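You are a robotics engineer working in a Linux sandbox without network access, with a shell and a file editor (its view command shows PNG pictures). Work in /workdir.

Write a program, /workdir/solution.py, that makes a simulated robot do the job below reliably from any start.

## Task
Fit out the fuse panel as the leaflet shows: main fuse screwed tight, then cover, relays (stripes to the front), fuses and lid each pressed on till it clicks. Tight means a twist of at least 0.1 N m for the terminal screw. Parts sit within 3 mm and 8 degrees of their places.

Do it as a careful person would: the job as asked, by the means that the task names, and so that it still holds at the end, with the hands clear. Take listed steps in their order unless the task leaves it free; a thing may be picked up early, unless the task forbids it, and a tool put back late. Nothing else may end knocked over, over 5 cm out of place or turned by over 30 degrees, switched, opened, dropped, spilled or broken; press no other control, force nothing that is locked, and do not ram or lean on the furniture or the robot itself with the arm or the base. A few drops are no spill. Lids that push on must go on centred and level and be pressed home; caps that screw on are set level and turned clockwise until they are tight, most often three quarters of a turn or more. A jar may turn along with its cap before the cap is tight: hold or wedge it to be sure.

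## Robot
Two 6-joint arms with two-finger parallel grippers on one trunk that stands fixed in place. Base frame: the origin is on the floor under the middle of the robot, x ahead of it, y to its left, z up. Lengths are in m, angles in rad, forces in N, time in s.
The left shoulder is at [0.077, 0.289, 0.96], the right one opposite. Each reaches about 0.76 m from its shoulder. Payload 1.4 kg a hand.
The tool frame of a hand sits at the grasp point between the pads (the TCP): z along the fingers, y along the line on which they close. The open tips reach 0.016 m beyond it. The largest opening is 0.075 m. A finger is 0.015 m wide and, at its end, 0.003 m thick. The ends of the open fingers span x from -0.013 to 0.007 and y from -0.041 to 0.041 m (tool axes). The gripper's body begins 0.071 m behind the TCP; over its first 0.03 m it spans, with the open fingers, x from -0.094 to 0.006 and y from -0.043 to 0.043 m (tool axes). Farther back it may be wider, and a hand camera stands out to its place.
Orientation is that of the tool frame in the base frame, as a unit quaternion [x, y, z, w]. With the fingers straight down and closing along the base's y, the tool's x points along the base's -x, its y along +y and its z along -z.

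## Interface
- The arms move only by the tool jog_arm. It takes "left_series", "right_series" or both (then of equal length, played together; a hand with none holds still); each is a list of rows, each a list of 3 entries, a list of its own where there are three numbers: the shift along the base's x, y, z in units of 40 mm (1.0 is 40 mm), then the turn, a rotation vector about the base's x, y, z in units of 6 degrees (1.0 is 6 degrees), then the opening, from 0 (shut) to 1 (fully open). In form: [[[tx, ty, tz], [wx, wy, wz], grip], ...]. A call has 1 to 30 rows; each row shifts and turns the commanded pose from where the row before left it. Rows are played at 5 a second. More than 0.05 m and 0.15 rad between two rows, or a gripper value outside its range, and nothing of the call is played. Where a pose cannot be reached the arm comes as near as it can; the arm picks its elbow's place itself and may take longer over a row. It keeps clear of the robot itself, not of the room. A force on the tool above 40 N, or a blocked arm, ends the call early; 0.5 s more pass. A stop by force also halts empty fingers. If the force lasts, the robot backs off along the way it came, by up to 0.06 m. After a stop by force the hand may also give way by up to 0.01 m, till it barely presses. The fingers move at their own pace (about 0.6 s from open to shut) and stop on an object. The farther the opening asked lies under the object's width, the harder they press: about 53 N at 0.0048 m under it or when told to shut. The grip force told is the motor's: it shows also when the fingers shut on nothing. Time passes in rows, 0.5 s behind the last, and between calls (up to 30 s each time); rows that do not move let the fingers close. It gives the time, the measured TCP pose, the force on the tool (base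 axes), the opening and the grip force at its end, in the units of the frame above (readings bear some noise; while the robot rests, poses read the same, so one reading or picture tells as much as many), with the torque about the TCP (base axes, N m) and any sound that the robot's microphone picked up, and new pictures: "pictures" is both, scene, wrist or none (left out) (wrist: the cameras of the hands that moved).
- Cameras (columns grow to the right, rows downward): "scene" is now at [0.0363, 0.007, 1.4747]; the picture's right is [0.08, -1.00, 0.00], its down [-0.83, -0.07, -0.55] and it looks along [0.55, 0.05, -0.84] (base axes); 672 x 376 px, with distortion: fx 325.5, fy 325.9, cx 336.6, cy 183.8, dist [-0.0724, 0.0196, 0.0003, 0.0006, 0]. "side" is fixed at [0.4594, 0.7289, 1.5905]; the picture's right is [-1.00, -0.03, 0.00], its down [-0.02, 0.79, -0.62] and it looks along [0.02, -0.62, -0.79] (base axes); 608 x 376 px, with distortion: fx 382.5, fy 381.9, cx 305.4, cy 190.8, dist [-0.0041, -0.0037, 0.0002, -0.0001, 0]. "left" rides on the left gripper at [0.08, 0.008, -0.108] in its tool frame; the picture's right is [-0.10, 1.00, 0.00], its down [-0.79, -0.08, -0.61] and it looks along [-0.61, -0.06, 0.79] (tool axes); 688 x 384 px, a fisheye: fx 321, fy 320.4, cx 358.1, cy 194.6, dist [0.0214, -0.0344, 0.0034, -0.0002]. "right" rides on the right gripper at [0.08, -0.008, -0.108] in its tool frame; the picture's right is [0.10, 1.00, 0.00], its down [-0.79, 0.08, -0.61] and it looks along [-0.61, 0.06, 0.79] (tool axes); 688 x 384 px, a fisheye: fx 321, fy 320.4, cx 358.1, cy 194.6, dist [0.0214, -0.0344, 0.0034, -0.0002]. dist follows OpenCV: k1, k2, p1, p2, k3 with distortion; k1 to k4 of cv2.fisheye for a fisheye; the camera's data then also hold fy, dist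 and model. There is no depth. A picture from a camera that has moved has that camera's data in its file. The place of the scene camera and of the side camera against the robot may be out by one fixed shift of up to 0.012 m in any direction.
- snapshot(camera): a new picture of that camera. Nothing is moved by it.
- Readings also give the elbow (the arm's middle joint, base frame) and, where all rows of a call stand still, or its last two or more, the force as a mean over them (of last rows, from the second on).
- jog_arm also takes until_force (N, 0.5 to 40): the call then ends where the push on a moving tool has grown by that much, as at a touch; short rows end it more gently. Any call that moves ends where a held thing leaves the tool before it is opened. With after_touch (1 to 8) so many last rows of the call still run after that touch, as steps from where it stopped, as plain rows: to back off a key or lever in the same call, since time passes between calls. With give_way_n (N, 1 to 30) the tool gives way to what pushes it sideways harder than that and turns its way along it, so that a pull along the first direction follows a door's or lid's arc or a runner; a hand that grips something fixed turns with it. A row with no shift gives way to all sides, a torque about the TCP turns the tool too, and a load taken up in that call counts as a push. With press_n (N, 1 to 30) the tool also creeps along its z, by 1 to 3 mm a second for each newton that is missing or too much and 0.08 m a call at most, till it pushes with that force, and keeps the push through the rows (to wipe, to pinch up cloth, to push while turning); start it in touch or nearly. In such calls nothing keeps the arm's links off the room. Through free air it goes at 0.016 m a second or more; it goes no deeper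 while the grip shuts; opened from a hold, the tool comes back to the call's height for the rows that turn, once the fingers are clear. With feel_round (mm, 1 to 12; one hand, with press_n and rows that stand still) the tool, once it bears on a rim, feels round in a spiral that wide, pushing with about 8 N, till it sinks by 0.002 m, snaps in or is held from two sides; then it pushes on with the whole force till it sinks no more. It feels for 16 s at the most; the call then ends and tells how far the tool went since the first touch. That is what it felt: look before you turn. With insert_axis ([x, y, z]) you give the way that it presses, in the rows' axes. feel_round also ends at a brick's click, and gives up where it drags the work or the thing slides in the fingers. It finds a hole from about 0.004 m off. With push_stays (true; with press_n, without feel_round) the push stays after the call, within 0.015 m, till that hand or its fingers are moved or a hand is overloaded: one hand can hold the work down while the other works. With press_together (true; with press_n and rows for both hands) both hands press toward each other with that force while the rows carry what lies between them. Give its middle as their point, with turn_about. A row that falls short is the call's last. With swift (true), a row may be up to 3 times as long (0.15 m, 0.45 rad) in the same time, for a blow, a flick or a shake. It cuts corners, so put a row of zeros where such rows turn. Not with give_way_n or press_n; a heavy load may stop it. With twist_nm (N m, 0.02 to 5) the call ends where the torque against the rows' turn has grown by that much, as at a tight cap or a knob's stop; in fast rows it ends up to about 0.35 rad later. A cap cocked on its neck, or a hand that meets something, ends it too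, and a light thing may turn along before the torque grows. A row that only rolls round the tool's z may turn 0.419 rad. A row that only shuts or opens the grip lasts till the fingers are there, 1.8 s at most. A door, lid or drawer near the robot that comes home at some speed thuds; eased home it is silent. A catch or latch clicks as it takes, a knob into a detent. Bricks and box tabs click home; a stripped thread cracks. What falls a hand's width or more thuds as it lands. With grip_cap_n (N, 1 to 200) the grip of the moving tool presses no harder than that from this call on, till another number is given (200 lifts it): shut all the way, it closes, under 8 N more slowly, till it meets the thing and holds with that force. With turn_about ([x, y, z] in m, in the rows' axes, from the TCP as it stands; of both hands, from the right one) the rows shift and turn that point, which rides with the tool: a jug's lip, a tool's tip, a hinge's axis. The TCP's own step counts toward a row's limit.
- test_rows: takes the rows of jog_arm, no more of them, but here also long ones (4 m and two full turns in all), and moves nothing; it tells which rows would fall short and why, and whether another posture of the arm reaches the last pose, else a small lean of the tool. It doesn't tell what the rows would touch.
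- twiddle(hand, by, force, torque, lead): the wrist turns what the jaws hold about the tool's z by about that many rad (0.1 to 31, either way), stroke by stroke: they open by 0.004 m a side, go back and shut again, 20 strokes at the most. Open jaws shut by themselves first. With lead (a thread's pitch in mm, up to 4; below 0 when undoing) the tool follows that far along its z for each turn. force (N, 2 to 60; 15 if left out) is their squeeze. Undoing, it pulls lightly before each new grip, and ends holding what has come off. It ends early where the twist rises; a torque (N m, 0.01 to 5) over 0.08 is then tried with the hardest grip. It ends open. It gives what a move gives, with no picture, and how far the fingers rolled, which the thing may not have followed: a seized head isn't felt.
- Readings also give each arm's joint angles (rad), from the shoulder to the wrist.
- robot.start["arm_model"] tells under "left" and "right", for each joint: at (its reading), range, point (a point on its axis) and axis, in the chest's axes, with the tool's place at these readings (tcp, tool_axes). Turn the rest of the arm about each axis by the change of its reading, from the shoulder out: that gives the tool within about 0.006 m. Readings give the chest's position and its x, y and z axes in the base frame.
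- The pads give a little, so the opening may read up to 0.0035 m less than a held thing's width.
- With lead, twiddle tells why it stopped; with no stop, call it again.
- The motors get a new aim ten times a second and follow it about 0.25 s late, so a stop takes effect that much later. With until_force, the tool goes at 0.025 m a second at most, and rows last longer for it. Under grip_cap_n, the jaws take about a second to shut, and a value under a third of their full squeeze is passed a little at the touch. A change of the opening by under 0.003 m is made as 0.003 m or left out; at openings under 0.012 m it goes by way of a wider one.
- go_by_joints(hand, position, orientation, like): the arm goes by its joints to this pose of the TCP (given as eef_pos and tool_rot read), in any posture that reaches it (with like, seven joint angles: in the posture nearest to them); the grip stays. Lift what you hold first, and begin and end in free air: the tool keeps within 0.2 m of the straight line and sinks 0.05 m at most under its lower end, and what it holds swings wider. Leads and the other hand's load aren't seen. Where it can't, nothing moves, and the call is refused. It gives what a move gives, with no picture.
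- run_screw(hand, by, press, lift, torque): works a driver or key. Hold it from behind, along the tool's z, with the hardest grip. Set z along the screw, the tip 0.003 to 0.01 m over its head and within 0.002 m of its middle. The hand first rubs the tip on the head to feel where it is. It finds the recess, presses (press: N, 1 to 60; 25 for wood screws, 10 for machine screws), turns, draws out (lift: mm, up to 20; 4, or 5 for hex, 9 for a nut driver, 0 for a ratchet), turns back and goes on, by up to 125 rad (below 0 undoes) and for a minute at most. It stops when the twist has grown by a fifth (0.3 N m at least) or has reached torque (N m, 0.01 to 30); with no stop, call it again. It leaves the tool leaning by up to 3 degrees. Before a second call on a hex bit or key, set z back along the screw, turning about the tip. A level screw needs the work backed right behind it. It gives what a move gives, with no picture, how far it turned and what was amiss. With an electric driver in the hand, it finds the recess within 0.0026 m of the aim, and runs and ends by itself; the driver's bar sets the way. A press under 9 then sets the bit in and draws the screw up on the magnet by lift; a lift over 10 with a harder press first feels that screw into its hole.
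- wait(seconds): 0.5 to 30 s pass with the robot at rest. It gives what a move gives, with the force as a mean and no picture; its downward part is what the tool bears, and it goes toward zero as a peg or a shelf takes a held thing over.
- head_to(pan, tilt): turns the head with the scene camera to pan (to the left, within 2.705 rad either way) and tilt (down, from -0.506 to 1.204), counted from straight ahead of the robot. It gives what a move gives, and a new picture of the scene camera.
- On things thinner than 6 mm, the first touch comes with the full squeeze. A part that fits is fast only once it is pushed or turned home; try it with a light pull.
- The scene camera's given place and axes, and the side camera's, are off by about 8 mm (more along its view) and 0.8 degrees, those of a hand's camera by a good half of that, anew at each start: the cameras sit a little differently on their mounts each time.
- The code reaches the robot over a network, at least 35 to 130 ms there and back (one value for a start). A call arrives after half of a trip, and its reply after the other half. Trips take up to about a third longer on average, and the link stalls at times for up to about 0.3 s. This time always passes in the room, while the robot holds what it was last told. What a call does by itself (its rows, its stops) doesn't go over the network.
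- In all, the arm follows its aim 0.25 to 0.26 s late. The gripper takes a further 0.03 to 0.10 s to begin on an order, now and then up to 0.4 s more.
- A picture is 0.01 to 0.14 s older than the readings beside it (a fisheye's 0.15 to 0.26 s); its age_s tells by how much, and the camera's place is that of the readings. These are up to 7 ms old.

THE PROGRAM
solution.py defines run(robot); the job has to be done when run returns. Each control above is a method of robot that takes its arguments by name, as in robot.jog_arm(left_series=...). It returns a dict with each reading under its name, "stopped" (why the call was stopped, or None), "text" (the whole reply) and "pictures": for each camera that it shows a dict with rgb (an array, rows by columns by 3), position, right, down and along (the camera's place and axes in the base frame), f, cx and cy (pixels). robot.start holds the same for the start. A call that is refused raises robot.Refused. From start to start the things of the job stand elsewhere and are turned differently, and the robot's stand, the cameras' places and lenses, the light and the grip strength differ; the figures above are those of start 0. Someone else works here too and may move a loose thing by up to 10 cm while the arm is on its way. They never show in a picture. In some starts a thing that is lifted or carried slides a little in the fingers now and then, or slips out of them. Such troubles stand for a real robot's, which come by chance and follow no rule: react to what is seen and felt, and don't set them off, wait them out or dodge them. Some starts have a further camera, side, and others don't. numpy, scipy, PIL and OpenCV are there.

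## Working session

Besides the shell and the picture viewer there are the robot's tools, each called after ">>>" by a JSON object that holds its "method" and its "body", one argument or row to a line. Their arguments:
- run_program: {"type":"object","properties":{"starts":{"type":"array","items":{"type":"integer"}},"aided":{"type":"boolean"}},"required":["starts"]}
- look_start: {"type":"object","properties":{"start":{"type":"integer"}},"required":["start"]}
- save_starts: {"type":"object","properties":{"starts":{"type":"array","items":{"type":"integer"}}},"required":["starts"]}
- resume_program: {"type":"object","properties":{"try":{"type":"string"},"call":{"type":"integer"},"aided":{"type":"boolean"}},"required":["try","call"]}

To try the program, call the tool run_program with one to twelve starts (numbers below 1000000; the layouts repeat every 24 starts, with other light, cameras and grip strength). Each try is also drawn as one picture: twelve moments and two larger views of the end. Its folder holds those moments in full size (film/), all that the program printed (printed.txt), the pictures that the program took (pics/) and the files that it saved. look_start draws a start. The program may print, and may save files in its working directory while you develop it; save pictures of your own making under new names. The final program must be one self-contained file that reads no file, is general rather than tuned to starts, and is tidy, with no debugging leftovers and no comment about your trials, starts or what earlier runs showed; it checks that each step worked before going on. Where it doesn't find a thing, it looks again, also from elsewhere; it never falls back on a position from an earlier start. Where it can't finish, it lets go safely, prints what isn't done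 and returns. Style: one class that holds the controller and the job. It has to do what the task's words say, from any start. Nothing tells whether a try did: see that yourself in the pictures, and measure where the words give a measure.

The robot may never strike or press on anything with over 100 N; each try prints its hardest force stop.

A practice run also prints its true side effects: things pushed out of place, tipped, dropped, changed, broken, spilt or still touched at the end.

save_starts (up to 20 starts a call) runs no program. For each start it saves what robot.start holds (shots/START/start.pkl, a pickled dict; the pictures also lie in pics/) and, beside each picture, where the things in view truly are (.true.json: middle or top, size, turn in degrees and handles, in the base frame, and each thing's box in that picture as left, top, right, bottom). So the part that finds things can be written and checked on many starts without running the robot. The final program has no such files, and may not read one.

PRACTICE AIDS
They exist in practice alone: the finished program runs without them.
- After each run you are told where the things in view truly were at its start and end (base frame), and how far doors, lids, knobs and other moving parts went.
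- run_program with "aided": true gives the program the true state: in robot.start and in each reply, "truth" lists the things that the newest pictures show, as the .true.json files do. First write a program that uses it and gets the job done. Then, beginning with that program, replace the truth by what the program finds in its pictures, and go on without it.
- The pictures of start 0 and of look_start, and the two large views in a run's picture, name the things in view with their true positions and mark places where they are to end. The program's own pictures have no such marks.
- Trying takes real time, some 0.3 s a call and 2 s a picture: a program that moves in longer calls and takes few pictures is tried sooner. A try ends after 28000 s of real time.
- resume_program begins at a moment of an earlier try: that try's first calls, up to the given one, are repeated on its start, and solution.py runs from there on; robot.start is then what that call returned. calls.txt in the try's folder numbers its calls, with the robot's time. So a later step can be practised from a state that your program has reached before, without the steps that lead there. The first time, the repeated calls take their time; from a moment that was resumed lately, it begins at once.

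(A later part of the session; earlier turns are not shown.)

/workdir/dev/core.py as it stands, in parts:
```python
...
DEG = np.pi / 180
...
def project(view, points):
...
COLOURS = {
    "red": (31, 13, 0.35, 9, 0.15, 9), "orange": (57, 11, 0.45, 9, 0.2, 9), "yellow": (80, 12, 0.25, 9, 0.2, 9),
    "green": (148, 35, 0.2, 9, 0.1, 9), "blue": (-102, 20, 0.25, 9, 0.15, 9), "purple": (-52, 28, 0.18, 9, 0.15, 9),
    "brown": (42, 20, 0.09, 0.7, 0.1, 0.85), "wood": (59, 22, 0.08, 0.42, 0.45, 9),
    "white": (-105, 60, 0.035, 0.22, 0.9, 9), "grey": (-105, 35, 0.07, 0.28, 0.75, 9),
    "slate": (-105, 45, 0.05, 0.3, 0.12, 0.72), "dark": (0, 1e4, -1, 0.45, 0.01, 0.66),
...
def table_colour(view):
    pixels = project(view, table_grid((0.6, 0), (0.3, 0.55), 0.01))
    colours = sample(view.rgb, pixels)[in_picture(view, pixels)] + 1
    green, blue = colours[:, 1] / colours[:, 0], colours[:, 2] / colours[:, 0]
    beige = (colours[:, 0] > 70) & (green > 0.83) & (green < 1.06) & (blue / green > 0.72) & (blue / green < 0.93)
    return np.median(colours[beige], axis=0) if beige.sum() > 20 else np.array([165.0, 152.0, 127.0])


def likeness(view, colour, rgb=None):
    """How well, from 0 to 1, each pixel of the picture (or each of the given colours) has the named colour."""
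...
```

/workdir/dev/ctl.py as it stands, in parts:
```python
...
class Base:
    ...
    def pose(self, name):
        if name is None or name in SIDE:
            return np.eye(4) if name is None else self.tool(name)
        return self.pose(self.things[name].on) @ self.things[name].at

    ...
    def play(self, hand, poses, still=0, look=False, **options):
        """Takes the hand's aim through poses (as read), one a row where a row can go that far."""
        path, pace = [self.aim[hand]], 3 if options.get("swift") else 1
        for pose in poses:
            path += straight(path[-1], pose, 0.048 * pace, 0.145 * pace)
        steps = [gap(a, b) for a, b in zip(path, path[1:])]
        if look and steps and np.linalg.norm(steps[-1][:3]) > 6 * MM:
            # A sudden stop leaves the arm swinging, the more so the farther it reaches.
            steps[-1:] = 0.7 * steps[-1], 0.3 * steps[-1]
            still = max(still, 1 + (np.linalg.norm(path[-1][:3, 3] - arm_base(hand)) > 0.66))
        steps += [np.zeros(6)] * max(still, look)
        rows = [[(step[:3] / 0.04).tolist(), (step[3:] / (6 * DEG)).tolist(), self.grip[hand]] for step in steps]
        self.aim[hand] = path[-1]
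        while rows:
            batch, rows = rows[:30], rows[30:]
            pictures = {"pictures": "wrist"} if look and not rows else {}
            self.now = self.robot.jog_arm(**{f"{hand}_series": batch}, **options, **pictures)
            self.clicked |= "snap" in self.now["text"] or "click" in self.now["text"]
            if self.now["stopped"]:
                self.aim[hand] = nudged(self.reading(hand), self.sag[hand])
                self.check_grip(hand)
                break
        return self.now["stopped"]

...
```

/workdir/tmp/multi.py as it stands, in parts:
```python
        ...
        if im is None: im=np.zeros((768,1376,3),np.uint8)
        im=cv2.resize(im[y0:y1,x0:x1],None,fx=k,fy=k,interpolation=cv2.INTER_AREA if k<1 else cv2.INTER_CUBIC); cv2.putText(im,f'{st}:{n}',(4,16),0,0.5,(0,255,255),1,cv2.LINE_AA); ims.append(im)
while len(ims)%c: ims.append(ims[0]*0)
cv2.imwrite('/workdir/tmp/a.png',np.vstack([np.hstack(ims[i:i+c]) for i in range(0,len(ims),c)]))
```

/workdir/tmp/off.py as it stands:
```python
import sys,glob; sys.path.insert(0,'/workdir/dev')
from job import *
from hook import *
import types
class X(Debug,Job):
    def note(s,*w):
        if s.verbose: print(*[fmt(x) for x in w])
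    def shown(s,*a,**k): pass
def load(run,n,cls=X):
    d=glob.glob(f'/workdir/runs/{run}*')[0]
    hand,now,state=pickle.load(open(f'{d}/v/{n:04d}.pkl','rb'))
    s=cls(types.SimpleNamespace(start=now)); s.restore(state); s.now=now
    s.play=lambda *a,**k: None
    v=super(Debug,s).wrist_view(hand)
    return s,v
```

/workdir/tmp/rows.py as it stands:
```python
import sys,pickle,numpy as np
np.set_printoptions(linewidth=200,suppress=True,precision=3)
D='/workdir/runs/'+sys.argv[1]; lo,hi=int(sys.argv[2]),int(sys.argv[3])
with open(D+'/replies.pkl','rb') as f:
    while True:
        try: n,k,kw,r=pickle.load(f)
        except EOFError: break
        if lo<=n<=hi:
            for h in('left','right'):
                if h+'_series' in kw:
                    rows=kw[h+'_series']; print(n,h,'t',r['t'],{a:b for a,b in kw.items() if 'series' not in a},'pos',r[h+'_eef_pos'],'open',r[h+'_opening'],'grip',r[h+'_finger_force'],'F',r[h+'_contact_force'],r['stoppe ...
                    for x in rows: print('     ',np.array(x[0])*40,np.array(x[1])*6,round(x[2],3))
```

```bash
cd /workdir; for s in 51 32 73; do echo; echo START $s; grep -E "fallen|pick|TROUBLE|DROP|RESULT|=====|sighting|likely|hold" runs/069_start$s/dbg.txt | cut -c1-250; done
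```

```text
START 51
[7] ===== a orange fuse 14.50 cpu 4.06 real 36.68
[12] pick fuse 00 left tilt 15.00 heading -13.12 margin 0.85
[16] hold fuse 00 [ 0.55  1.37 -0.41] [ 0.15 -0.00  0.08]
[17] DROP fuse 00 row 9 of 16 [468.89 150.39 797.22]
[18] TROUBLE a orange fuse let go for practice 
[24] fallen fuse 00 []
[24] sighting fuse 00 [387.00 182.00 740.00] 0.15
[24] sighting fuse 00 [ 387.00 -250.00  740.00] 0.0203
[24] sighting fuse 00 [ 571.00 -114.00  740.00] 0.0033
[27] fallen fuse 00 []
[27] TROUBLE a orange fuse the fuse 00 is lost 
[32] fallen fuse 00 []
[32] sighting fuse 00 [385.00 182.00 740.00] 0.15
[32] sighting fuse 00 [ 373.00 -252.00  740.00] 0.0040
[32] sighting fuse 00 [ 571.00 -114.00  740.00] 0.0030
[35] fallen fuse 00 []
[35] TROUBLE a orange fuse the fuse 00 is lost 
[35] RESULT a orange fuse given up
[35] ===== a blue relay 94.00 cpu 19.71 real 237.39
[41] pick relay 01 left tilt 45.00 heading -78.23 margin 0.43
[47] hold relay 01 [-1.38 -0.35 -0.71] [0.11 0.12 0.05]
[48] DROP relay 01 row 6 of 15 [ 505.08 -123.78  811.18]
[49] TROUBLE a blue relay let go for practice 
[55] likely [0.57 0.57 0.57 0.57 0.56 0.56 0.56 0.56]
[55] likely [0.62 0.62 0.61 0.61 0.61 0.60 0.60 0.60]
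[55] likely [0.83 0.83 0.81 0.81 0.80 0.80 0.80 0.80]
[55] likely [0.94 0.91 0.89 0.89 0.88 0.87 0.87 0.86]
[55] likely [0.85 0.85 0.84 0.84 0.84 0.84 0.83 0.83]
[55] likely [0.91 0.91 0.90 0.90 0.90 0.88 0.88 0.88]
[55] fallen relay 01 [(0.8, 276, True, [0.0, 1.0, 0.0]), (0.79, 274, True, [0.0, 1.0, 0.0]), (0.85, 236, False, [0.0, 1.0, 0.01]), (0.84, 235, False, [-0.0, 1.0, 0.01]), (0.72, 254, True, [1.0, -0.0, 0.0]), (0.7, 247, True, [1.0, -0.0, 0.0])]
[58] likely [0.90 0.90 0.89 0.88 0.87 0.87 0.87 0.87]
[58] likely [0.91 0.90 0.90 0.90 0.89 0.89 0.89 0.88]
[58] likely [0.89 0.89 0.88 0.88 0.87 0.87 0.87 0.86]
[58] likely [0.92 0.91 0.91 0.90 0.90 0.90 0.89 0.89]
[58] likely [0.94 0.94 0.93 0.91 0.91 0.89 0.89 0.89]
[58] likely [0.93 0.93 0.92 0.91 0.89 0.89 0.89 0.88]
[58] fallen relay 01 [(0.77, 442, True, [-0.0, 1.0, 0.0]), (0.77, 441, True, [-0.01, 1.0, -0.0]), (0.78, 390, False, [-0.02, 1.0, 0.01]), (0.78, 389, False, [-0.02, 1.0, 0.01]), (0.69, 424, True, [1.0, 0.01, -0.0]), (0.68, 419, True, [1.0, 0.01, -0.0
[58] pick relay 01 right tilt 15.00 heading 85.60 margin 0.58
[62] hold relay 01 [-0.02 -0.72  0.50] [ 0.20 -0.03  0.06]
[71] likely [0.91 0.90 0.88 0.88 0.88 0.88 0.88 0.87]
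[71] likely [0.93 0.92 0.92 0.90 0.90 0.90 0.89 0.89]
[71] likely [0.96 0.93 0.92 0.92 0.92 0.92 0.89 0.89]
[71] likely [0.95 0.94 0.92 0.91 0.91 0.90 0.90 0.90]
[71] likely [0.90 0.90 0.89 0.88 0.88 0.88 0.88 0.87]
[71] likely [0.92 0.90 0.90 0.90 0.89 0.89 0.88 0.87]
[71] fallen relay 01 [(0.73, 426, True, [-0.0, 1.0, -0.01]), (0.72, 422, True, [-0.0, 1.0, -0.0]), (0.69, 405, True, [1.0, 0.0, -0.0]), (0.66, 396, True, [1.0, 0.0, -0.01]), (0.7, 359, False, [-0.02, 1.0, -0.01]), (0.7, 357, False, [-0.02, 1.0, -0.01
[71] pick relay 01 left tilt -40.00 heading 77.97 margin 0.36
[75] hold relay 01 [-1.90  0.06  0.94] [-0.04 -0.01  0.59]
[84] likely [0.95 0.95 0.94 0.94 0.94 0.93 0.93 0.93]
[84] likely [0.95 0.95 0.94 0.93 0.92 0.92 0.92 0.91]
[84] likely [0.97 0.96 0.95 0.94 0.94 0.94 0.94 0.93]
[84] likely [0.97 0.93 0.93 0.92 0.91 0.91 0.91 0.91]
[84] likely [0.98 0.98 0.93 0.93 0.93 0.92 0.92 0.92]
[84] likely [0.96 0.96 0.93 0.93 0.92 0.92 0.91 0.91]
[84] fallen relay 01 [(0.91, 423, True, [0.0, -0.01, 1.0]), (0.91, 423, True, [0.0, -0.01, 1.0]), (0.9, 365, False, [0.01, -0.02, 1.0]), (0.9, 365, False, [0.01, -0.02, 1.0]), (0.78, 351, True, [-0.01, 0.01, 1.0]), (0.78, 350, True, [-0.01, 0.01, 1.0
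[85] pick relay 01 right tilt 30.00 heading 11.73 margin 0.95
[89] hold relay 01 [-1.37 -0.43 -0.14] [ 0.25 -0.15  0.30]
[102] RESULT a blue relay True
[102] ===== a red fuse 382.70 cpu 179.92 real 1070.65

START 32
[7] ===== a orange fuse 14.50 cpu 4.16 real 34.44
[12] pick fuse 00 left tilt 15.00 heading 5.12 margin 0.81
[16] hold fuse 00 [ 0.67 -0.33  0.66] [ 0.22  0.12 -0.01]
[17] DROP fuse 00 row 12 of 18 [486.30  70.59 797.12]
[18] TROUBLE a orange fuse let go for practice 
[24] likely [0.95 0.92 0.90 0.88 0.87 0.87 0.86 0.84]
[24] likely [0.95 0.90 0.90 0.89 0.88 0.87 0.87 0.86]
[24] likely [0.94 0.91 0.89 0.88 0.87 0.86 0.84 0.83]
[24] likely [0.93 0.89 0.87 0.87 0.87 0.86 0.85 0.85]
[24] likely [0.94 0.92 0.91 0.88 0.87 0.87 0.86 0.85]
[24] likely [0.94 0.93 0.88 0.87 0.87 0.86 0.86 0.85]
[24] fallen fuse 00 [(0.79, 359, False, [-0.06, -1.0, 0.06]), (0.79, 359, False, [0.06, 1.0, 0.06]), (0.79, 358, False, [0.06, 1.0, 0.06]), (0.79, 358, False, [-0.06, -1.0, 0.06]), (0.43, 189, False, [0.07, -0.99, -0.1]), (0.43, 189, False, [-0.07, 0
[24] pick fuse 00 right tilt 32.50 heading 83.82 margin 0.48
[33] hold fuse 00 [ 0.29  0.10 -0.29] [-0.11 -0.23 -0.24]
[41] likely [0.87 0.86 0.86 0.83 0.82 0.81 0.80 0.80]
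[41] likely [0.88 0.87 0.87 0.87 0.87 0.86 0.86 0.85]
[41] likely [0.86 0.86 0.86 0.84 0.84 0.83 0.83 0.81]
[41] likely [0.89 0.87 0.87 0.86 0.86 0.86 0.86 0.85]
[41] fallen fuse 00 [(0.77, 392, True, [-0.0, 1.0, 0.0]), (0.77, 392, True, [0.0, -1.0, 0.0]), (0.77, 392, True, [-0.0, 1.0, 0.0]), (0.77, 390, True, [0.0, -1.0, 0.0]), (0.78, 345, False, [0.05, -1.0, 0.02]), (0.78, 345, False, [-0.05, 1.0, 0.02])]
[41] pick fuse 00 left tilt 52.50 heading -23.80 margin 0.85
[46] hold fuse 00 [ 0.05 -0.45  1.12] [ 0.01 -0.35 -0.02]
[53] pick fuse 00 left tilt 15.00 heading 5.32 margin 0.80
[57] hold fuse 00 [0.63 0.15 0.57] [-0.12 -0.12  0.10]
[66] RESULT a orange fuse True
[66] ===== a brown relay 199.80 cpu 61.41 real 548.97
[68] pick relay 11 right tilt 15.00 heading 104.23 margin 0.38
[72] hold relay 11 [-0.36 -0.85 -0.15] [-0.37 -0.08 -0.26]
[73] DROP relay 11 row 3 of 19 [ 370.86 -208.81  818.12]
[74] TROUBLE a brown relay let go for practice 
[80] likely [0.25 0.25 0.24 0.24 0.24 0.24 0.24 0.24]
[80] likely [0.26 0.26 0.26 0.26 0.26 0.26 0.26 0.26]
[80] likely [0.21 0.21 0.20 0.20 0.20 0.20 0.20 0.20]
[80] likely [0.21 0.21 0.21 0.20 0.20 0.20 0.20 0.20]
[80] likely [0.34 0.34 0.33 0.33 0.33 0.33 0.33 0.33]
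[80] likely [0.35 0.35 0.35 0.35 0.35 0.35 0.34 0.34]
[80] fallen relay 11 []
[80] sighting relay 11 [ 371.00 -246.00  740.00] 0.69
[83] likely [0.58 0.58 0.58 0.58 0.58 0.57 0.57 0.57]
[83] likely [0.55 0.52 0.52 0.52 0.52 0.51 0.51 0.51]
[83] likely [0.17 0.17 0.17 0.17 0.16 0.16 0.16 0.16]
[83] likely [0.18 0.18 0.18 0.18 0.18 0.17 0.17 0.17]
[83] likely [0.28 0.27 0.27 0.27 0.27 0.27 0.27 0.27]
[83] likely [0.29 0.29 0.29 0.29 0.29 0.28 0.28 0.28]
[83] fallen relay 11 [(0.4, 112, True, [0.0, -0.0, 1.0]), (0.37, 105, True, [0.0, -0.0, 1.0]), (0.37, 100, True, [0.0, -0.0, 1.0]), (0.36, 99, True, [0.0, -0.0, 1.0]), (0.29, 107, False, [-0.04, -0.47, -0.88]), (0.29, 105, False, [0.4, 0.44, -0.8])]
[83] sighting relay 11 [515.00  28.00 740.00] 0.21
[87] likely [0.27 0.27 0.26 0.26 0.25 0.25 0.25 0.25]
[87] likely [0.31 0.30 0.30 0.29 0.29 0.29 0.28 0.28]
[87] likely [0.06 0.06 0.06 0.06 0.06 0.06 0.06 0.06]
[87] likely [0.07 0.07 0.07 0.07 0.07 0.07 0.07 0.07]
[87] likely [0.14 0.14 0.14 0.13 0.13 0.13 0.13 0.13]
[87] likely [0.17 0.16 0.16 0.16 0.16 0.16 0.15 0.15]
[87] fallen relay 11 []
[87] pick relay 11 right tilt 15.00 heading 104.48 margin 0.39
[93] TROUBLE a brown relay the fingers did not shut on the relay 11 
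[99] likely [0.34 0.33 0.33 0.31 0.31 0.31 0.31 0.30]
[99] likely [0.30 0.29 0.29 0.29 0.29 0.29 0.29 0.29]
[99] likely [0.18 0.17 0.17 0.17 0.17 0.17 0.17 0.17]
[99] likely [0.18 0.18 0.18 0.17 0.17 0.17 0.17 0.17]
[99] likely [0.34 0.34 0.34 0.34 0.34 0.34 0.33 0.33]
[99] likely [0.35 0.35 0.35 0.34 0.34 0.34 0.34 0.33]
[99] fallen relay 11 []
[99] sighting relay 11 [ 367.00 -242.00  740.00] 0.49
[102] likely [0.27 0.27 0.27 0.27 0.27 0.26 0.26 0.26]
[102] likely [0.26 0.26 0.26 0.26 0.26 0.25 0.25 0.25]
[102] likely [0.16 0.16 0.16 0.16 0.16 0.16 0.16 0.15]
[102] likely [0.17 0.17 0.17 0.17 0.17 0.17 0.17 0.17]
[102] likely [0.29 0.28 0.28 0.28 0.28 0.28 0.27 0.27]
[102] likely [0.30 0.30 0.30 0.30 0.29 0.29 0.29 0.29]
[102] fallen relay 11 []
[102] sighting relay 11 [515.00  28.00 740.00] 0.20
[106] likely [0.22 0.21 0.21 0.21 0.21 0.21 0.21 0.20]
[106] likely [0.26 0.25 0.25 0.24 0.24 0.24 0.24 0.24]
[106] likely [0.07 0.07 0.06 0.06 0.06 0.06 0.06 0.06]
[106] likely [0.08 0.08 0.07 0.07 0.07 0.07 0.07 0.07]
[106] likely [0.15 0.15 0.15 0.15 0.15 0.14 0.14 0.14]
[106] likely [0.18 0.18 0.17 0.17 0.17 0.17 0.17 0.17]
[106] fallen relay 11 []
[106] sighting relay 11 [ 505.00 -180.00  740.00] 0.0279
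[110] likely [0.58 0.58 0.58 0.57 0.57 0.57 0.57 0.57]
[110] likely [0.52 0.51 0.50 0.50 0.50 0.50 0.50 0.50]
[110] likely [0.18 0.18 0.18 0.18 0.17 0.17 0.17 0.17]
[110] likely [0.18 0.18 0.18 0.18 0.18 0.18 0.17 0.17]
[110] likely [0.30 0.30 0.30 0.29 0.29 0.29 0.29 0.29]
[110] likely [0.30 0.29 0.29 0.29 0.29 0.29 0.29 0.29]
[110] fallen relay 11 [(0.28, 112, True, [0.0, 0.0, -1.0]), (0.28, 103, False, [-0.81, 0.45, -0.38]), (0.3, 94, False, [0.2, -0.47, 0.86]), (0.28, 102, False, [0.36, -0.2, -0.91]), (0.27, 102, False, [-0.36, 0.13, -0.92]), (0.27, 101, False, [0.24, -
[110] TROUBLE a brown relay the relay 11 is lost 
[110] RESULT a brown relay given up
[110] ===== a green fuse 394.00 cpu 175.90 real 1095.17

START 73
[7] ===== a yellow fuse 14.70 cpu 4.56 real 36.27
[12] pick fuse 03 left tilt 30.00 heading -18.77 margin 1.05
[16] hold fuse 03 [ 1.08 -0.08  0.65] [ 0.17 -0.09 -0.04]
[17] DROP fuse 03 row 8 of 13 [587.40  87.49 797.73]
[18] TROUBLE a yellow fuse let go for practice 
[24] likely [0.34 0.33 0.33 0.33 0.33 0.32 0.32 0.32]
[24] likely [0.59 0.55 0.54 0.53 0.51 0.48 0.47 0.46]
[24] fallen fuse 03 [(0.3, 67, False, [-0.88, 0.44, -0.19]), (0.29, 65, False, [0.88, -0.44, -0.19]), (0.22, 66, False, [0.89, 0.44, 0.11]), (0.23, 60, False, [0.88, -0.43, -0.19]), (0.23, 60, False, [-0.88, 0.43, -0.19]), (0.22, 62, False, [-0.89, -
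[24] sighting fuse 03 [504.00 142.00 740.00] 0.89
[27] likely [0.95 0.94 0.90 0.89 0.88 0.88 0.86 0.84]
[27] likely [0.95 0.95 0.93 0.93 0.92 0.92 0.92 0.91]
[27] likely [0.94 0.93 0.91 0.90 0.89 0.89 0.85 0.84]
[27] likely [0.94 0.93 0.93 0.93 0.93 0.91 0.91 0.90]
[27] likely [0.93 0.93 0.89 0.89 0.88 0.88 0.88 0.86]
[27] likely [0.93 0.93 0.92 0.91 0.90 0.90 0.90 0.89]
[27] fallen fuse 03 [(0.64, 334, True, [-0.0, 1.0, 0.0]), (0.64, 334, True, [0.0, -1.0, 0.0]), (0.64, 334, True, [0.0, -1.0, 0.0]), (0.64, 334, True, [-0.0, 1.0, 0.0]), (0.45, 238, True, [-0.0, -1.0, -0.0]), (0.45, 236, True, [0.0, 1.0, -0.0])]
[27] pick fuse 03 left tilt 15.00 heading -77.97 margin 0.68
[31] hold fuse 03 [-1.18  0.20  0.56] [ 0.02 -0.14 -0.14]
[39] likely [0.96 0.94 0.91 0.91 0.89 0.88 0.87 0.85]
[39] likely [0.94 0.93 0.92 0.92 0.92 0.91 0.90 0.90]
[39] likely [0.96 0.93 0.91 0.90 0.89 0.89 0.87 0.85]
[39] likely [0.93 0.91 0.91 0.90 0.90 0.90 0.90 0.89]
[39] likely [0.93 0.93 0.91 0.90 0.89 0.89 0.88 0.87]
[39] likely [0.94 0.93 0.93 0.91 0.91 0.90 0.90 0.90]
[39] fallen fuse 03 [(0.66, 317, True, [0.0, -1.0, 0.0]), (0.66, 317, True, [-0.0, 1.0, 0.0]), (0.66, 317, True, [-0.0, 1.0, 0.0]), (0.66, 316, True, [0.0, -1.0, 0.0]), (0.57, 252, False, [0.06, -0.96, -0.27]), (0.4, 209, True, [-0.0, -1.0, -0.0])]
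[39] pick fuse 03 left tilt 50.00 heading -51.77 margin 0.86
[43] hold fuse 03 [0.02 1.79 1.51] [-0.13 -0.39  0.15]
[53] pick fuse 03 left tilt 30.00 heading -19.06 margin 1.03
[57] hold fuse 03 [ 1.19 -1.04  1.03] [0.14 0.18 0.02]
[66] RESULT a yellow fuse True
[66] ===== the cover 186.80 cpu 57.76 real 518.69
[72] pick cover right tilt 40.00 heading -21.38 margin 0.61
[76] hold cover [ 0.38 -0.42 -0.59] [ 0.10 -0.13  0.32]
[77] DROP cover row 1 of 13 [ 673.51 -272.21  759.81]
[78] TROUBLE the cover let go for practice 
[84] likely [0.92 0.91 0.91 0.87 0.87 0.84 0.84 0.81]
[84] likely [0.85 0.84 0.82 0.82 0.81 0.81 0.79 0.79]
[84] likely [0.95 0.95 0.94 0.90 0.90 0.89 0.89 0.87]
[84] likely [0.93 0.92 0.90 0.89 0.89 0.89 0.88 0.88]
[84] likely [0.95 0.94 0.90 0.90 0.88 0.88 0.83 0.82]
[84] likely [0.81 0.80 0.79 0.79 0.76 0.75 0.75 0.74]
[84] fallen cover [(0.77, 487, True, [-0.02, 1.0, -0.0]), (0.77, 487, True, [-0.02, 1.0, -0.0]), (0.77, 485, True, [0.02, -1.0, -0.0]), (0.76, 482, True, [0.02, -1.0, -0.0]), (0.79, 441, True, [-0.02, -1.0, -0.0]), (0.79, 440, True, [0.02, 1.0, -0.0]
[87] likely [0.94 0.94 0.92 0.91 0.89 0.89 0.85 0.85]
[87] likely [0.88 0.88 0.86 0.86 0.85 0.84 0.82 0.81]
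[87] likely [0.94 0.93 0.88 0.88 0.87 0.87 0.87 0.86]
[87] likely [0.93 0.90 0.89 0.89 0.89 0.88 0.88 0.87]
[87] likely [0.93 0.93 0.92 0.92 0.89 0.89 0.86 0.86]
[87] likely [0.83 0.81 0.80 0.76 0.76 0.75 0.75 0.74]
[87] fallen cover [(0.81, 493, True, [0.02, -0.0, 1.0]), (0.81, 493, True, [-0.02, 0.0, 1.0]), (0.81, 492, True, [0.02, -0.0, 1.0]), (0.81, 491, True, [-0.02, 0.0, 1.0]), (0.81, 477, True, [-0.02, -1.0, 0.01]), (0.81, 477, True, [0.02, 1.0, 0.01])]
[88] pick cover right tilt 35.00 heading -27.30 margin 0.28
[92] hold cover [ 0.30 -0.04  0.67] [ 0.08  0.01 -0.14]
[103] RESULT the cover True
[103] ===== a white relay 323.30 cpu 117.36 real 905.63
[104] pick relay 00 right tilt 40.00 heading 36.34 margin 0.90
[108] hold relay 00 [-0.20 -0.55 -0.35] [-0.18 -0.09 -0.10]
[109] DROP relay 00 row 6 of 12 [570.98 -32.33 796.88]
[110] TROUBLE a white relay let go for practice 
[116] likely [0.28 0.28 0.28 0.28 0.28 0.28 0.28 0.28]
[116] likely [0.34 0.34 0.33 0.33 0.33 0.33 0.33 0.33]
[116] likely [0.21 0.20 0.20 0.20 0.20 0.20 0.20 0.20]
[116] likely [0.24 0.24 0.24 0.23 0.23 0.23 0.23 0.23]
[116] likely [0.87 0.86 0.86 0.86 0.86 0.85 0.85 0.85]
[116] likely [0.92 0.91 0.91 0.91 0.91 0.91 0.91 0.90]
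[116] fallen relay 00 [(0.75, 182, False, [0.04, 0.99, 0.1]), (0.66, 159, False, [0.03, 0.99, 0.11]), (0.84, 118, False, [-0.99, -0.03, -0.1]), (0.84, 118, False, [0.99, 0.04, -0.1]), (0.62, 158, False, [-0.02, -0.99, 0.1]), (0.84, 116, False, [0.04,
[119] likely [0.90 0.90 0.90 0.89 0.89 0.88 0.88 0.88]
[119] likely [0.89 0.88 0.87 0.87 0.87 0.86 0.86 0.86]
[119] likely [0.85 0.85 0.84 0.84 0.84 0.83 0.83 0.83]
[119] likely [0.86 0.85 0.85 0.85 0.84 0.84 0.84 0.84]
[119] likely [0.89 0.89 0.88 0.88 0.88 0.88 0.87 0.87]
[119] likely [0.89 0.89 0.88 0.88 0.88 0.88 0.88 0.87]
[119] fallen relay 00 [(0.66, 382, True, [0.0, 1.0, -0.01]), (0.65, 377, True, [0.0, 1.0, -0.01]), (0.66, 343, False, [0.01, 1.0, -0.03]), (0.66, 341, False, [0.01, 1.0, -0.03]), (0.64, 309, False, [0.99, -0.03, -0.17]), (0.62, 307, False, [0.99, -0.
[119] pick relay 00 right tilt 15.00 heading 50.88 margin 0.68
[123] hold relay 00 [0.15 0.15 0.31] [-0.02 -0.08 -0.15]
[131] likely [0.85 0.84 0.84 0.84 0.83 0.83 0.83 0.83]
[131] likely [0.86 0.85 0.85 0.85 0.84 0.84 0.84 0.84]
[131] likely [0.29 0.29 0.28 0.28 0.28 0.28 0.28 0.28]
[131] likely [0.29 0.29 0.29 0.28 0.28 0.28 0.28 0.28]
[131] likely [0.90 0.89 0.89 0.88 0.88 0.88 0.87 0.87]
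[131] likely [0.89 0.88 0.88 0.88 0.88 0.87 0.87 0.87]
[131] fallen relay 00 [(0.67, 396, True, [-0.01, 1.0, 0.0]), (0.66, 393, True, [-0.01, 1.0, 0.0]), (0.69, 338, False, [-0.01, 1.0, 0.02]), (0.69, 337, False, [-0.01, 1.0, 0.02]), (0.62, 357, True, [1.0, 0.01, 0.0]), (0.62, 356, True, [1.0, 0.01, 0.0]
[131] pick relay 00 left tilt 50.00 heading -32.02 margin 1.08
[136] hold relay 00 [-0.45 -0.06  0.61] [ 0.04  0.10 -0.00]
[145] likely [0.37 0.36 0.36 0.36 0.36 0.36 0.36 0.36]
[145] likely [0.40 0.39 0.39 0.39 0.39 0.39 0.39 0.39]
[145] likely [0.21 0.21 0.21 0.21 0.21 0.21 0.21 0.20]
[145] likely [0.23 0.23 0.22 0.22 0.22 0.22 0.22 0.22]
[145] likely [0.91 0.90 0.90 0.90 0.90 0.90 0.89 0.89]
[145] likely [0.90 0.90 0.90 0.89 0.89 0.89 0.88 0.88]
[145] fallen relay 00 [(0.86, 370, True, [0.01, -0.01, 1.0]), (0.86, 370, True, [0.01, -0.01, 1.0]), (0.87, 322, False, [0.01, -0.02, 1.0]), (0.87, 321, False, [0.01, -0.02, 1.0]), (0.7, 295, True, [-0.01, -0.0, 1.0]), (0.7, 294, True, [-0.01, -0.0, 
[146] pick relay 00 right tilt 40.00 heading 124.41 margin 0.21
[149] TROUBLE a white relay the relay 00 does not show where it should 
[155] TROUBLE a white relay the relay 00 is not where it was seen 
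[155] RESULT a white relay given up
```

```bash
cd /workdir; cat > tmp/raw.py <<'EOF'
import sys,cv2,numpy as np,pickle
# raw.py run:start:n,n ... : raw wrist pictures (turned upright)
ims=[]
for w in sys.argv[1:]:
    r,st,ns=w.split(':')
    for n in ns.split(','):
        hand,now,_=pickle.load(open(f'/workdir/runs/{r}_start{st}/v/{int(n):04d}.pkl','rb'))
        im=np.ascontiguousarray(now['pictures'][hand]['rgb'][::-1,::-1,::-1]); cv2.putText(im,f'{st}:{n}',(4,16),0,0.5,(0,255,255),1,cv2.LINE_AA); ims.append(im)
while len(ims)%2: ims.append(ims[0]*0)
cv2.imwrite('/workdir/tmp/a.png',np.vstack([np.hstack(ims[i:i+2]) for i in range(0,len(ims),2)]))
EOF
python tmp/raw.py 069:51:22,24 069:32:79,82 069:73:145,147; ls runs/069_start51/pics | head -40 | tr '\n' ' '; grep -E "^\[(14[5-9]|15[0-5])\]" runs/069_start73/dbg.txt | cut -c1-200 | grep -v likely
```

```text
000_left.json 000_left.png 000_right.json 000_right.png 000_scene.json 000_scene.png 000_side.json 000_side.png 004_scene.json 004_scene.png 005_right.json 005_right.png 006_right.json 006_right.png 007_left.json 007_left.png 009_left.json 009_left.png 010_left.json 010_left.png 012_left.json 012_left.png 013_left.json 013_left.png 015_left.json 015_left.png 016_left.json 016_left.png 018_left.json 018_left.png 019_left.json 019_left.png 029_scene.json 029_scene.png 030_left.json 030_left.png 031_left.json 031_left.png 033_left.json 033_left.png [145] fallen relay 00 [(0.86, 370, True, [0.01, -0.01, 1.0]), (0.86, 370, True, [0.01, -0.01, 1.0]), (0.87, 322, False, [0.01, -0.02, 1.0]), (0.87, 321, False, [0.01, -0.02, 1.0]), (0.7, 295, True, [-
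[145] travel room 70.44 lift 0
[146] locate relay 00 0.91 98 [-1.58  1.61  0.51] [ 0.07 -0.02  0.05]
[146]    shift 2.24
[146] stripe relay 00 [ 36.36 179.09 177.95 183.49]
[146] pick relay 00 right tilt 40.00 heading 124.41 margin 0.21
[146] travel room 24.27 lift 0
[147] locate relay 00 0.21 23 [-105.65   13.53    0.03] [-0.00  0.00 45.10]
[147]    shift 103.41
[148] locate relay 00 0.20 22 [-106.61   12.63    0.12] [ 0.01  0.01 42.84]
[148]    shift 104.22
[149] locate relay 00 0.15 19 [-98.49  15.06   0.41] [ 0.02  0.08 38.10]
[149]    shift 96.71
[149] TROUBLE a white relay the relay 00 does not show where it should 
[150] travel room 75.16 lift 0
[152] survey stand [ 0.54 -0.37] -6.00 0.80
[152] survey fuse rack [0.52 0.33] -18.94 0.64
[152] survey relay rack [ 0.50 -0.21] 36.62 0.76
[152] survey tray [ 0.78 -0.16] -18.00 0.69
[152] survey lid [0.71 0.32] 12.00 0.92
[152] travel room 74.66 lift 0
[153] locate relay 00 0.36 46 [44.24 50.35  0.01] [0.01 0.01 3.93]
[153]    shift 66.86
[153] travel room 95.16 lift 0
[154] locate relay 00 0.40 53 [46.75 49.50 -0.07] [ -0.01   0.00 -78.74]
[154]    shift 92.73
[154] travel room 68.90 lift 0
[155] locate relay 00 0.28 36 [53.75 53.93 -0.03] [ -0.00  -0.00 -33.96]
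[155]    shift 80.73
[155] TROUBLE a white relay the relay 00 is not where it was seen 
[155] RESULT a white relay given up
[155] CHECKPOINT end call 155 t 567.80 real 1620.43
```

View /workdir/tmp/a.png

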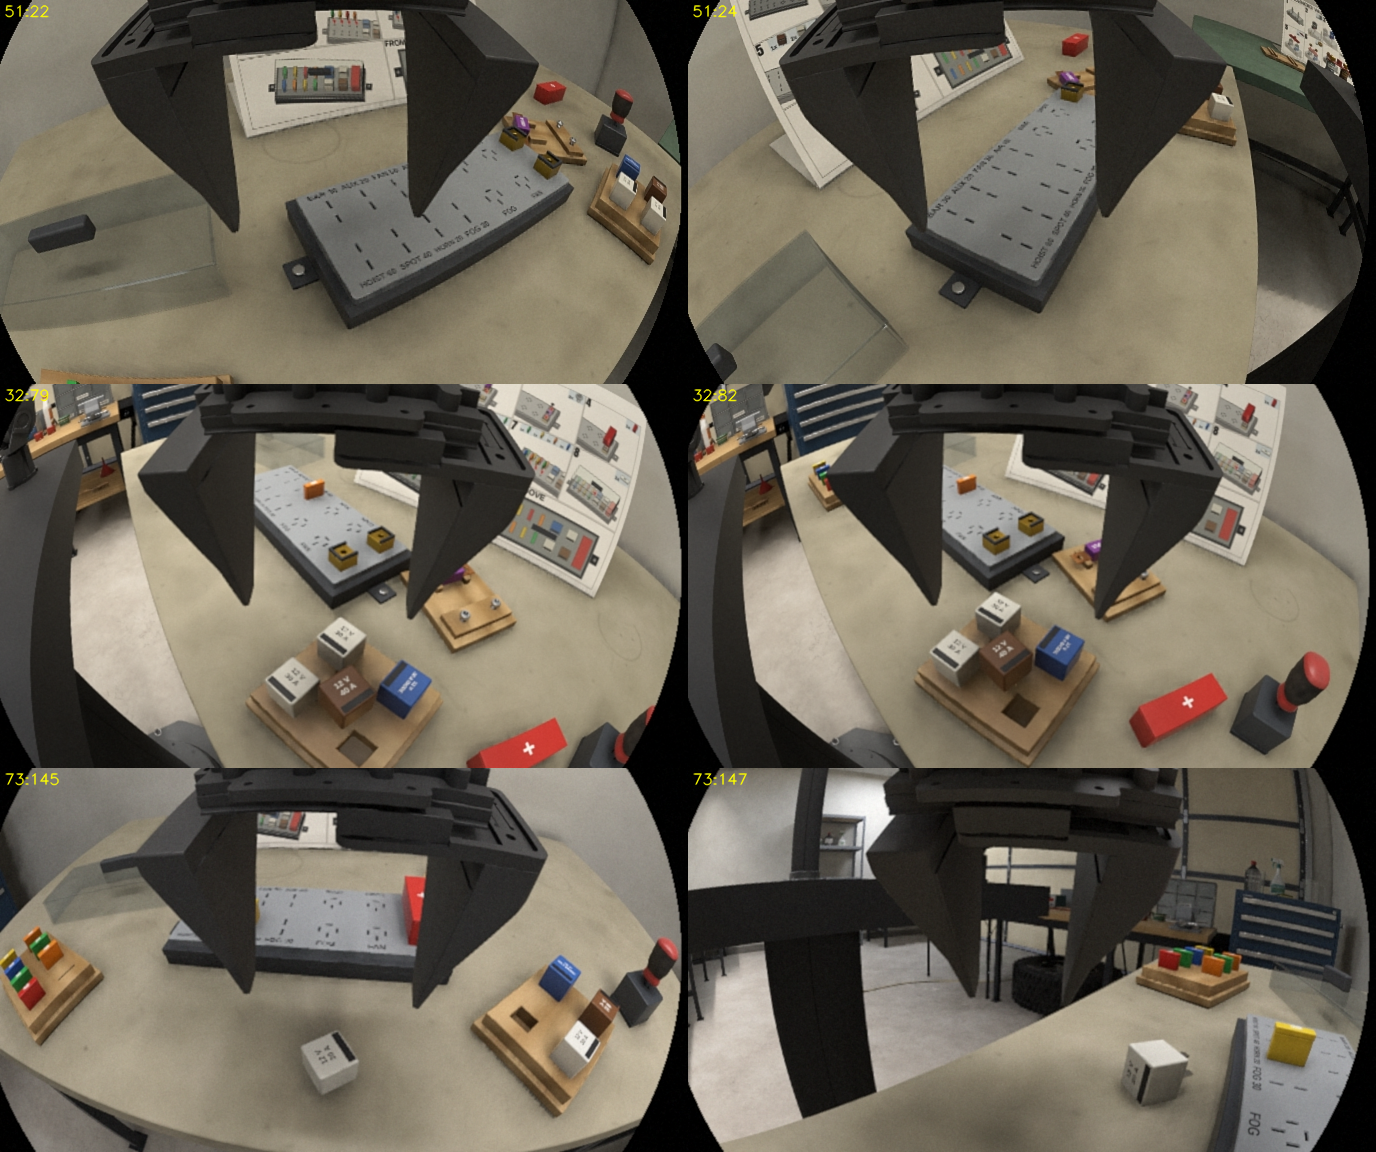

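```bash
cd /workdir; grep -n "^COLOURS" -A42 dev/core.py; python tmp/rows.py 069_start73 146 147 | cut -c1-200; grep -n "def between" -B2 -A32 dev/core.py
```

```text
443:COLOURS = {
444-    "red": (31, 13, 0.35, 9, 0.15, 9), "orange": (57, 11, 0.45, 9, 0.2, 9), "yellow": (80, 12, 0.25, 9, 0.2, 9),
445-    "green": (148, 35, 0.2, 9, 0.1, 9), "blue": (-102, 20, 0.25, 9, 0.15, 9), "purple": (-52, 28, 0.18, 9, 0.15, 9),
446-    "brown": (42, 20, 0.09, 0.7, 0.1, 0.85), "wood": (59, 22, 0.08, 0.42, 0.45, 9),
447-    "white": (-105, 60, 0.035, 0.22, 0.9, 9), "grey": (-105, 35, 0.07, 0.28, 0.75, 9),
448-    "slate": (-105, 45, 0.05, 0.3, 0.12, 0.72), "dark": (0, 1e4, -1, 0.45, 0.01, 0.66),
449-    "pale": (-105, 60, 0.025, 0.28, 0.6, 9), "black": (0, 1e4, -1, 0.45, 0.01, 0.36),
450-    "tint": (-120, 80, 0.008, 0.075, 0.6, 1.15), "table": (0, 1e4, -1, 0.04, 0.75, 1.35),
451-}
452-
453-
454-def table_colour(view):
455-    pixels = project(view, table_grid((0.6, 0), (0.3, 0.55), 0.01))
456-    colours = sample(view.rgb, pixels)[in_picture(view, pixels)] + 1
457-    green, blue = colours[:, 1] / colours[:, 0], colours[:, 2] / colours[:, 0]
458-    beige = (colours[:, 0] > 70) & (green > 0.83) & (green < 1.06) & (blue / green > 0.72) & (blue / green < 0.93)
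459-    return np.median(colours[beige], axis=0) if beige.sum() > 20 else np.array([165.0, 152.0, 127.0])
460-
461-
462-def likeness(view, colour, rgb=None):
463-    """How well, from 0 to 1, each pixel of the picture (or each of the given colours) has the named colour."""
464-    ratio = ((view.rgb if rgb is None else rgb) + 2) / table_colour(view).astype(np.float32)
465-    red, green, blue = np.moveaxis(ratio, -1, 0) / ratio.sum(-1)
466-    across, up = 1.5 * (red - green), 0.866 * (red + green - 2 * blue)
467-    hue, width, low, high, dim, bright = COLOURS[colour]
468-    strength, light = np.hypot(across, up), ratio.max(-1)
469-    inside = np.minimum.reduce([(strength - low) / (0.4 * abs(low)), (high - strength) / (0.4 * high),
470-                                (light - dim) / (0.3 * dim), (bright - light) / (0.3 * bright)])
471-    return np.clip(inside + 0.5, 0, 1) * np.exp(-(wrap(np.arctan2(up, across) / DEG - hue, 360) / width) ** 4)
472-
473-
474-def search(view, part, around, span, yaws, cell):
475-    """The level pose within span of around at which the part's spots meet their colours best, and how well."""
476-    radius = int(max(np.hypot(*point[:2]) for _, point, _ in part.spots) / cell) + 1
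477-    steps = (np.ones(2) * span / cell).astype(int)
478-    xs, ys = (around[k, 3] + cell * np.arange(-n - radius, n + radius + 1) for k, n in enumerate(steps))
479-    spots = [(colour, round(point[2] + around[2, 3], 3), point, weight) for colour, point, weight in part.spots]
480-    images = {colour: likeness(view, colour).astype(np.float32) for colour in {spot[0] for spot in spots}}
481-    maps = {}
482-    for height in {spot[1] for spot in spots}:
483-        grid = np.stack(np.meshgrid(xs, ys, height, indexing="ij"), axis=-1)[:, :, 0]
484-        pixels = project(view, grid)
485-        seen = in_picture(view, pixels) & (sample(view.shade, pixels) < 0.5)
146 right t 539.6 {'pictures': 'wrist'} pos [0.4436, -0.0265, 0.8672] open 0.0745 grip 0.0 F [-1.6, -1.6, -0.8] None
      [-1.267 -1.386  0.858] [-0.345 -0.031  6.978] 1.0
      [-0.631 -1.306  0.852] [-0.308 -0.159  6.985] 1.0
      [-0.011 -1.147  0.845] [-0.27  -0.287  6.988] 1.0
      [ 0.583 -0.909  0.841] [-0.231 -0.414  6.99 ] 1.0
      [ 1.143 -0.597  0.844] [-0.191 -0.541  6.988] 1.0
      [0. 0. 0.] [0. 0. 0.] 1.0
147 right t 544.9 {'pictures': 'wrist'} pos [0.4584, -0.0275, 0.8198] open 0.0389 grip 0.0 F [-1.3, -1.2, 0.9] None
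      [-0.498 -3.853 -4.203] [0.362 1.465 6.575] 0.513
      [-0.101 -3.396 -4.145] [0.681 1.285 6.536] 0.513
      [ 0.247 -2.889 -4.105] [0.996 1.099 6.478] 0.513
      [ 0.545 -2.34  -4.069] [1.307 0.909 6.403] 0.513
      [ 0.792 -1.757 -4.022] [1.612 0.713 6.311] 0.513
      [ 0.988 -1.151 -3.95 ] [1.909 0.513 6.201] 0.513
      [ 1.137 -0.531 -3.841] [2.198 0.307 6.074] 0.513
      [ 1.246  0.092 -3.684] [2.477 0.098 5.93 ] 0.513
      [ 1.32   0.707 -3.469] [ 2.746 -0.116  5.769] 0.513
      [ 1.368  1.302 -3.191] [ 3.002 -0.334  5.592] 0.513
      [ 1.398  1.864 -2.843] [ 3.246 -0.554  5.398] 0.513
      [ 1.419  2.383 -2.424] [ 3.476 -0.778  5.19 ] 0.513
      [ 1.441  2.846 -1.935] [ 3.691 -1.003  4.966] 0.513
      [ 1.471  3.242 -1.378] [ 3.889 -1.231  4.728] 0.513
      [ 1.516  3.561 -0.761] [ 4.071 -1.459  4.476] 0.513
      [0. 0. 0.] [0. 0. 0.] 0.513
586-
587-
588:def between(hand, start, end, count):
589-    """The poses from start to end at which all joints have turned by so many even steps."""
590-    return [arm_chain(hand, q)[0] for q in np.linspace(within_limits(hand, start), within_limits(hand, end), count + 1)]
591-
592-
593-def swept(hand, start, end):
594-    """The poses, a row apart, on the way along which all joints turn evenly."""
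595-    for count in range(1, 200):
596-        poses = between(hand, start, end, count)
597-        steps = np.array([gap(a, b) for a, b in zip(poses, poses[1:])])
598-        if np.linalg.norm(steps[:, :3], axis=1).max() < 0.036 and np.linalg.norm(steps[:, 3:], axis=1).max() < 0.125:
599-            return poses[1:]
```

```bash
cd /workdir; python - <<'EOF'
import cv2,numpy as np
a=cv2.imread('runs/069_start51/pics/004_scene.png'); b=cv2.imread('runs/069_start51/pics/029_scene.png')
im=np.vstack([x[130:376,100:560] for x in (a,b)]); cv2.imwrite('tmp/a.png',cv2.resize(im,None,fx=2.2,fy=2.2,interpolation=cv2.INTER_CUBIC))
EOF
```

```text
(no output)
```

View /workdir/tmp/a.png

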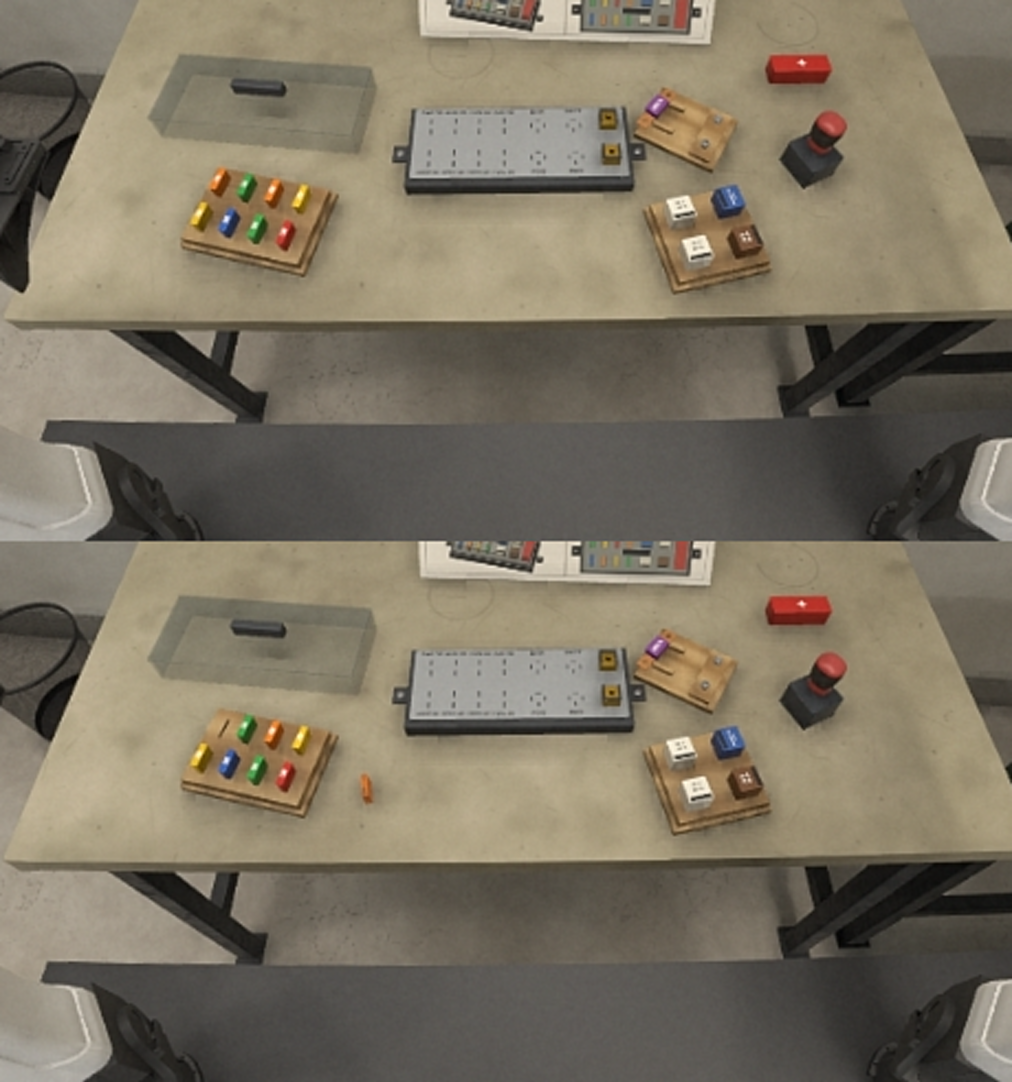

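```bash
cd /workdir/tmp; cat > br.py <<'EOF'
from off import *
import core
ims=[]
for run,n in (('069_start32',79),('069_start32',82),('069_start73',145),('069_start51',41),('069_start28',13),('067_start39',None),('067_start57',None),('067_start69',None),('067_start72',None)):
    if n is None:
        n=int([l for l in open(f'/workdir/runs/{run}/dbg.txt') if 'locate relay rack' in l][0].split(']')[0][1:])
    s,v=load(run,n)
    ratio=(v.rgb+2)/table_colour(v).astype(np.float32); r,g,b=np.moveaxis(ratio,-1,0)/ratio.sum(-1); hue=np.arctan2(0.866*(r+g-2*b),1.5*(r-g))/DEG
    c=project(v,s.pose('relay rack')[:3,3]+(0,0,0.03)).astype(int); x0,y0=np.clip(c[0]-110,0,688-220),np.clip(c[1]-90,0,384-180); sl=np.s_[y0:y0+180,x0:x0+220]
    core.COLOURS['b2']=(38,12,0.12,0.7,0.1,1.1)
    row=[v.rgb[sl].astype(np.uint8)]+[cv2.cvtColor(np.uint8(255*likeness(v,k)[sl]),cv2.COLOR_GRAY2RGB) for k in ('brown','b2')]
    ims.append(np.hstack(row)[::-1,:,::-1])
ims.append(ims[0]*0)
cv2.imwrite('a.png',np.vstack([np.hstack(ims[i:i+2]) for i in range(0,10,2)]))
EOF
python br.py
```

```text
(no output)
```

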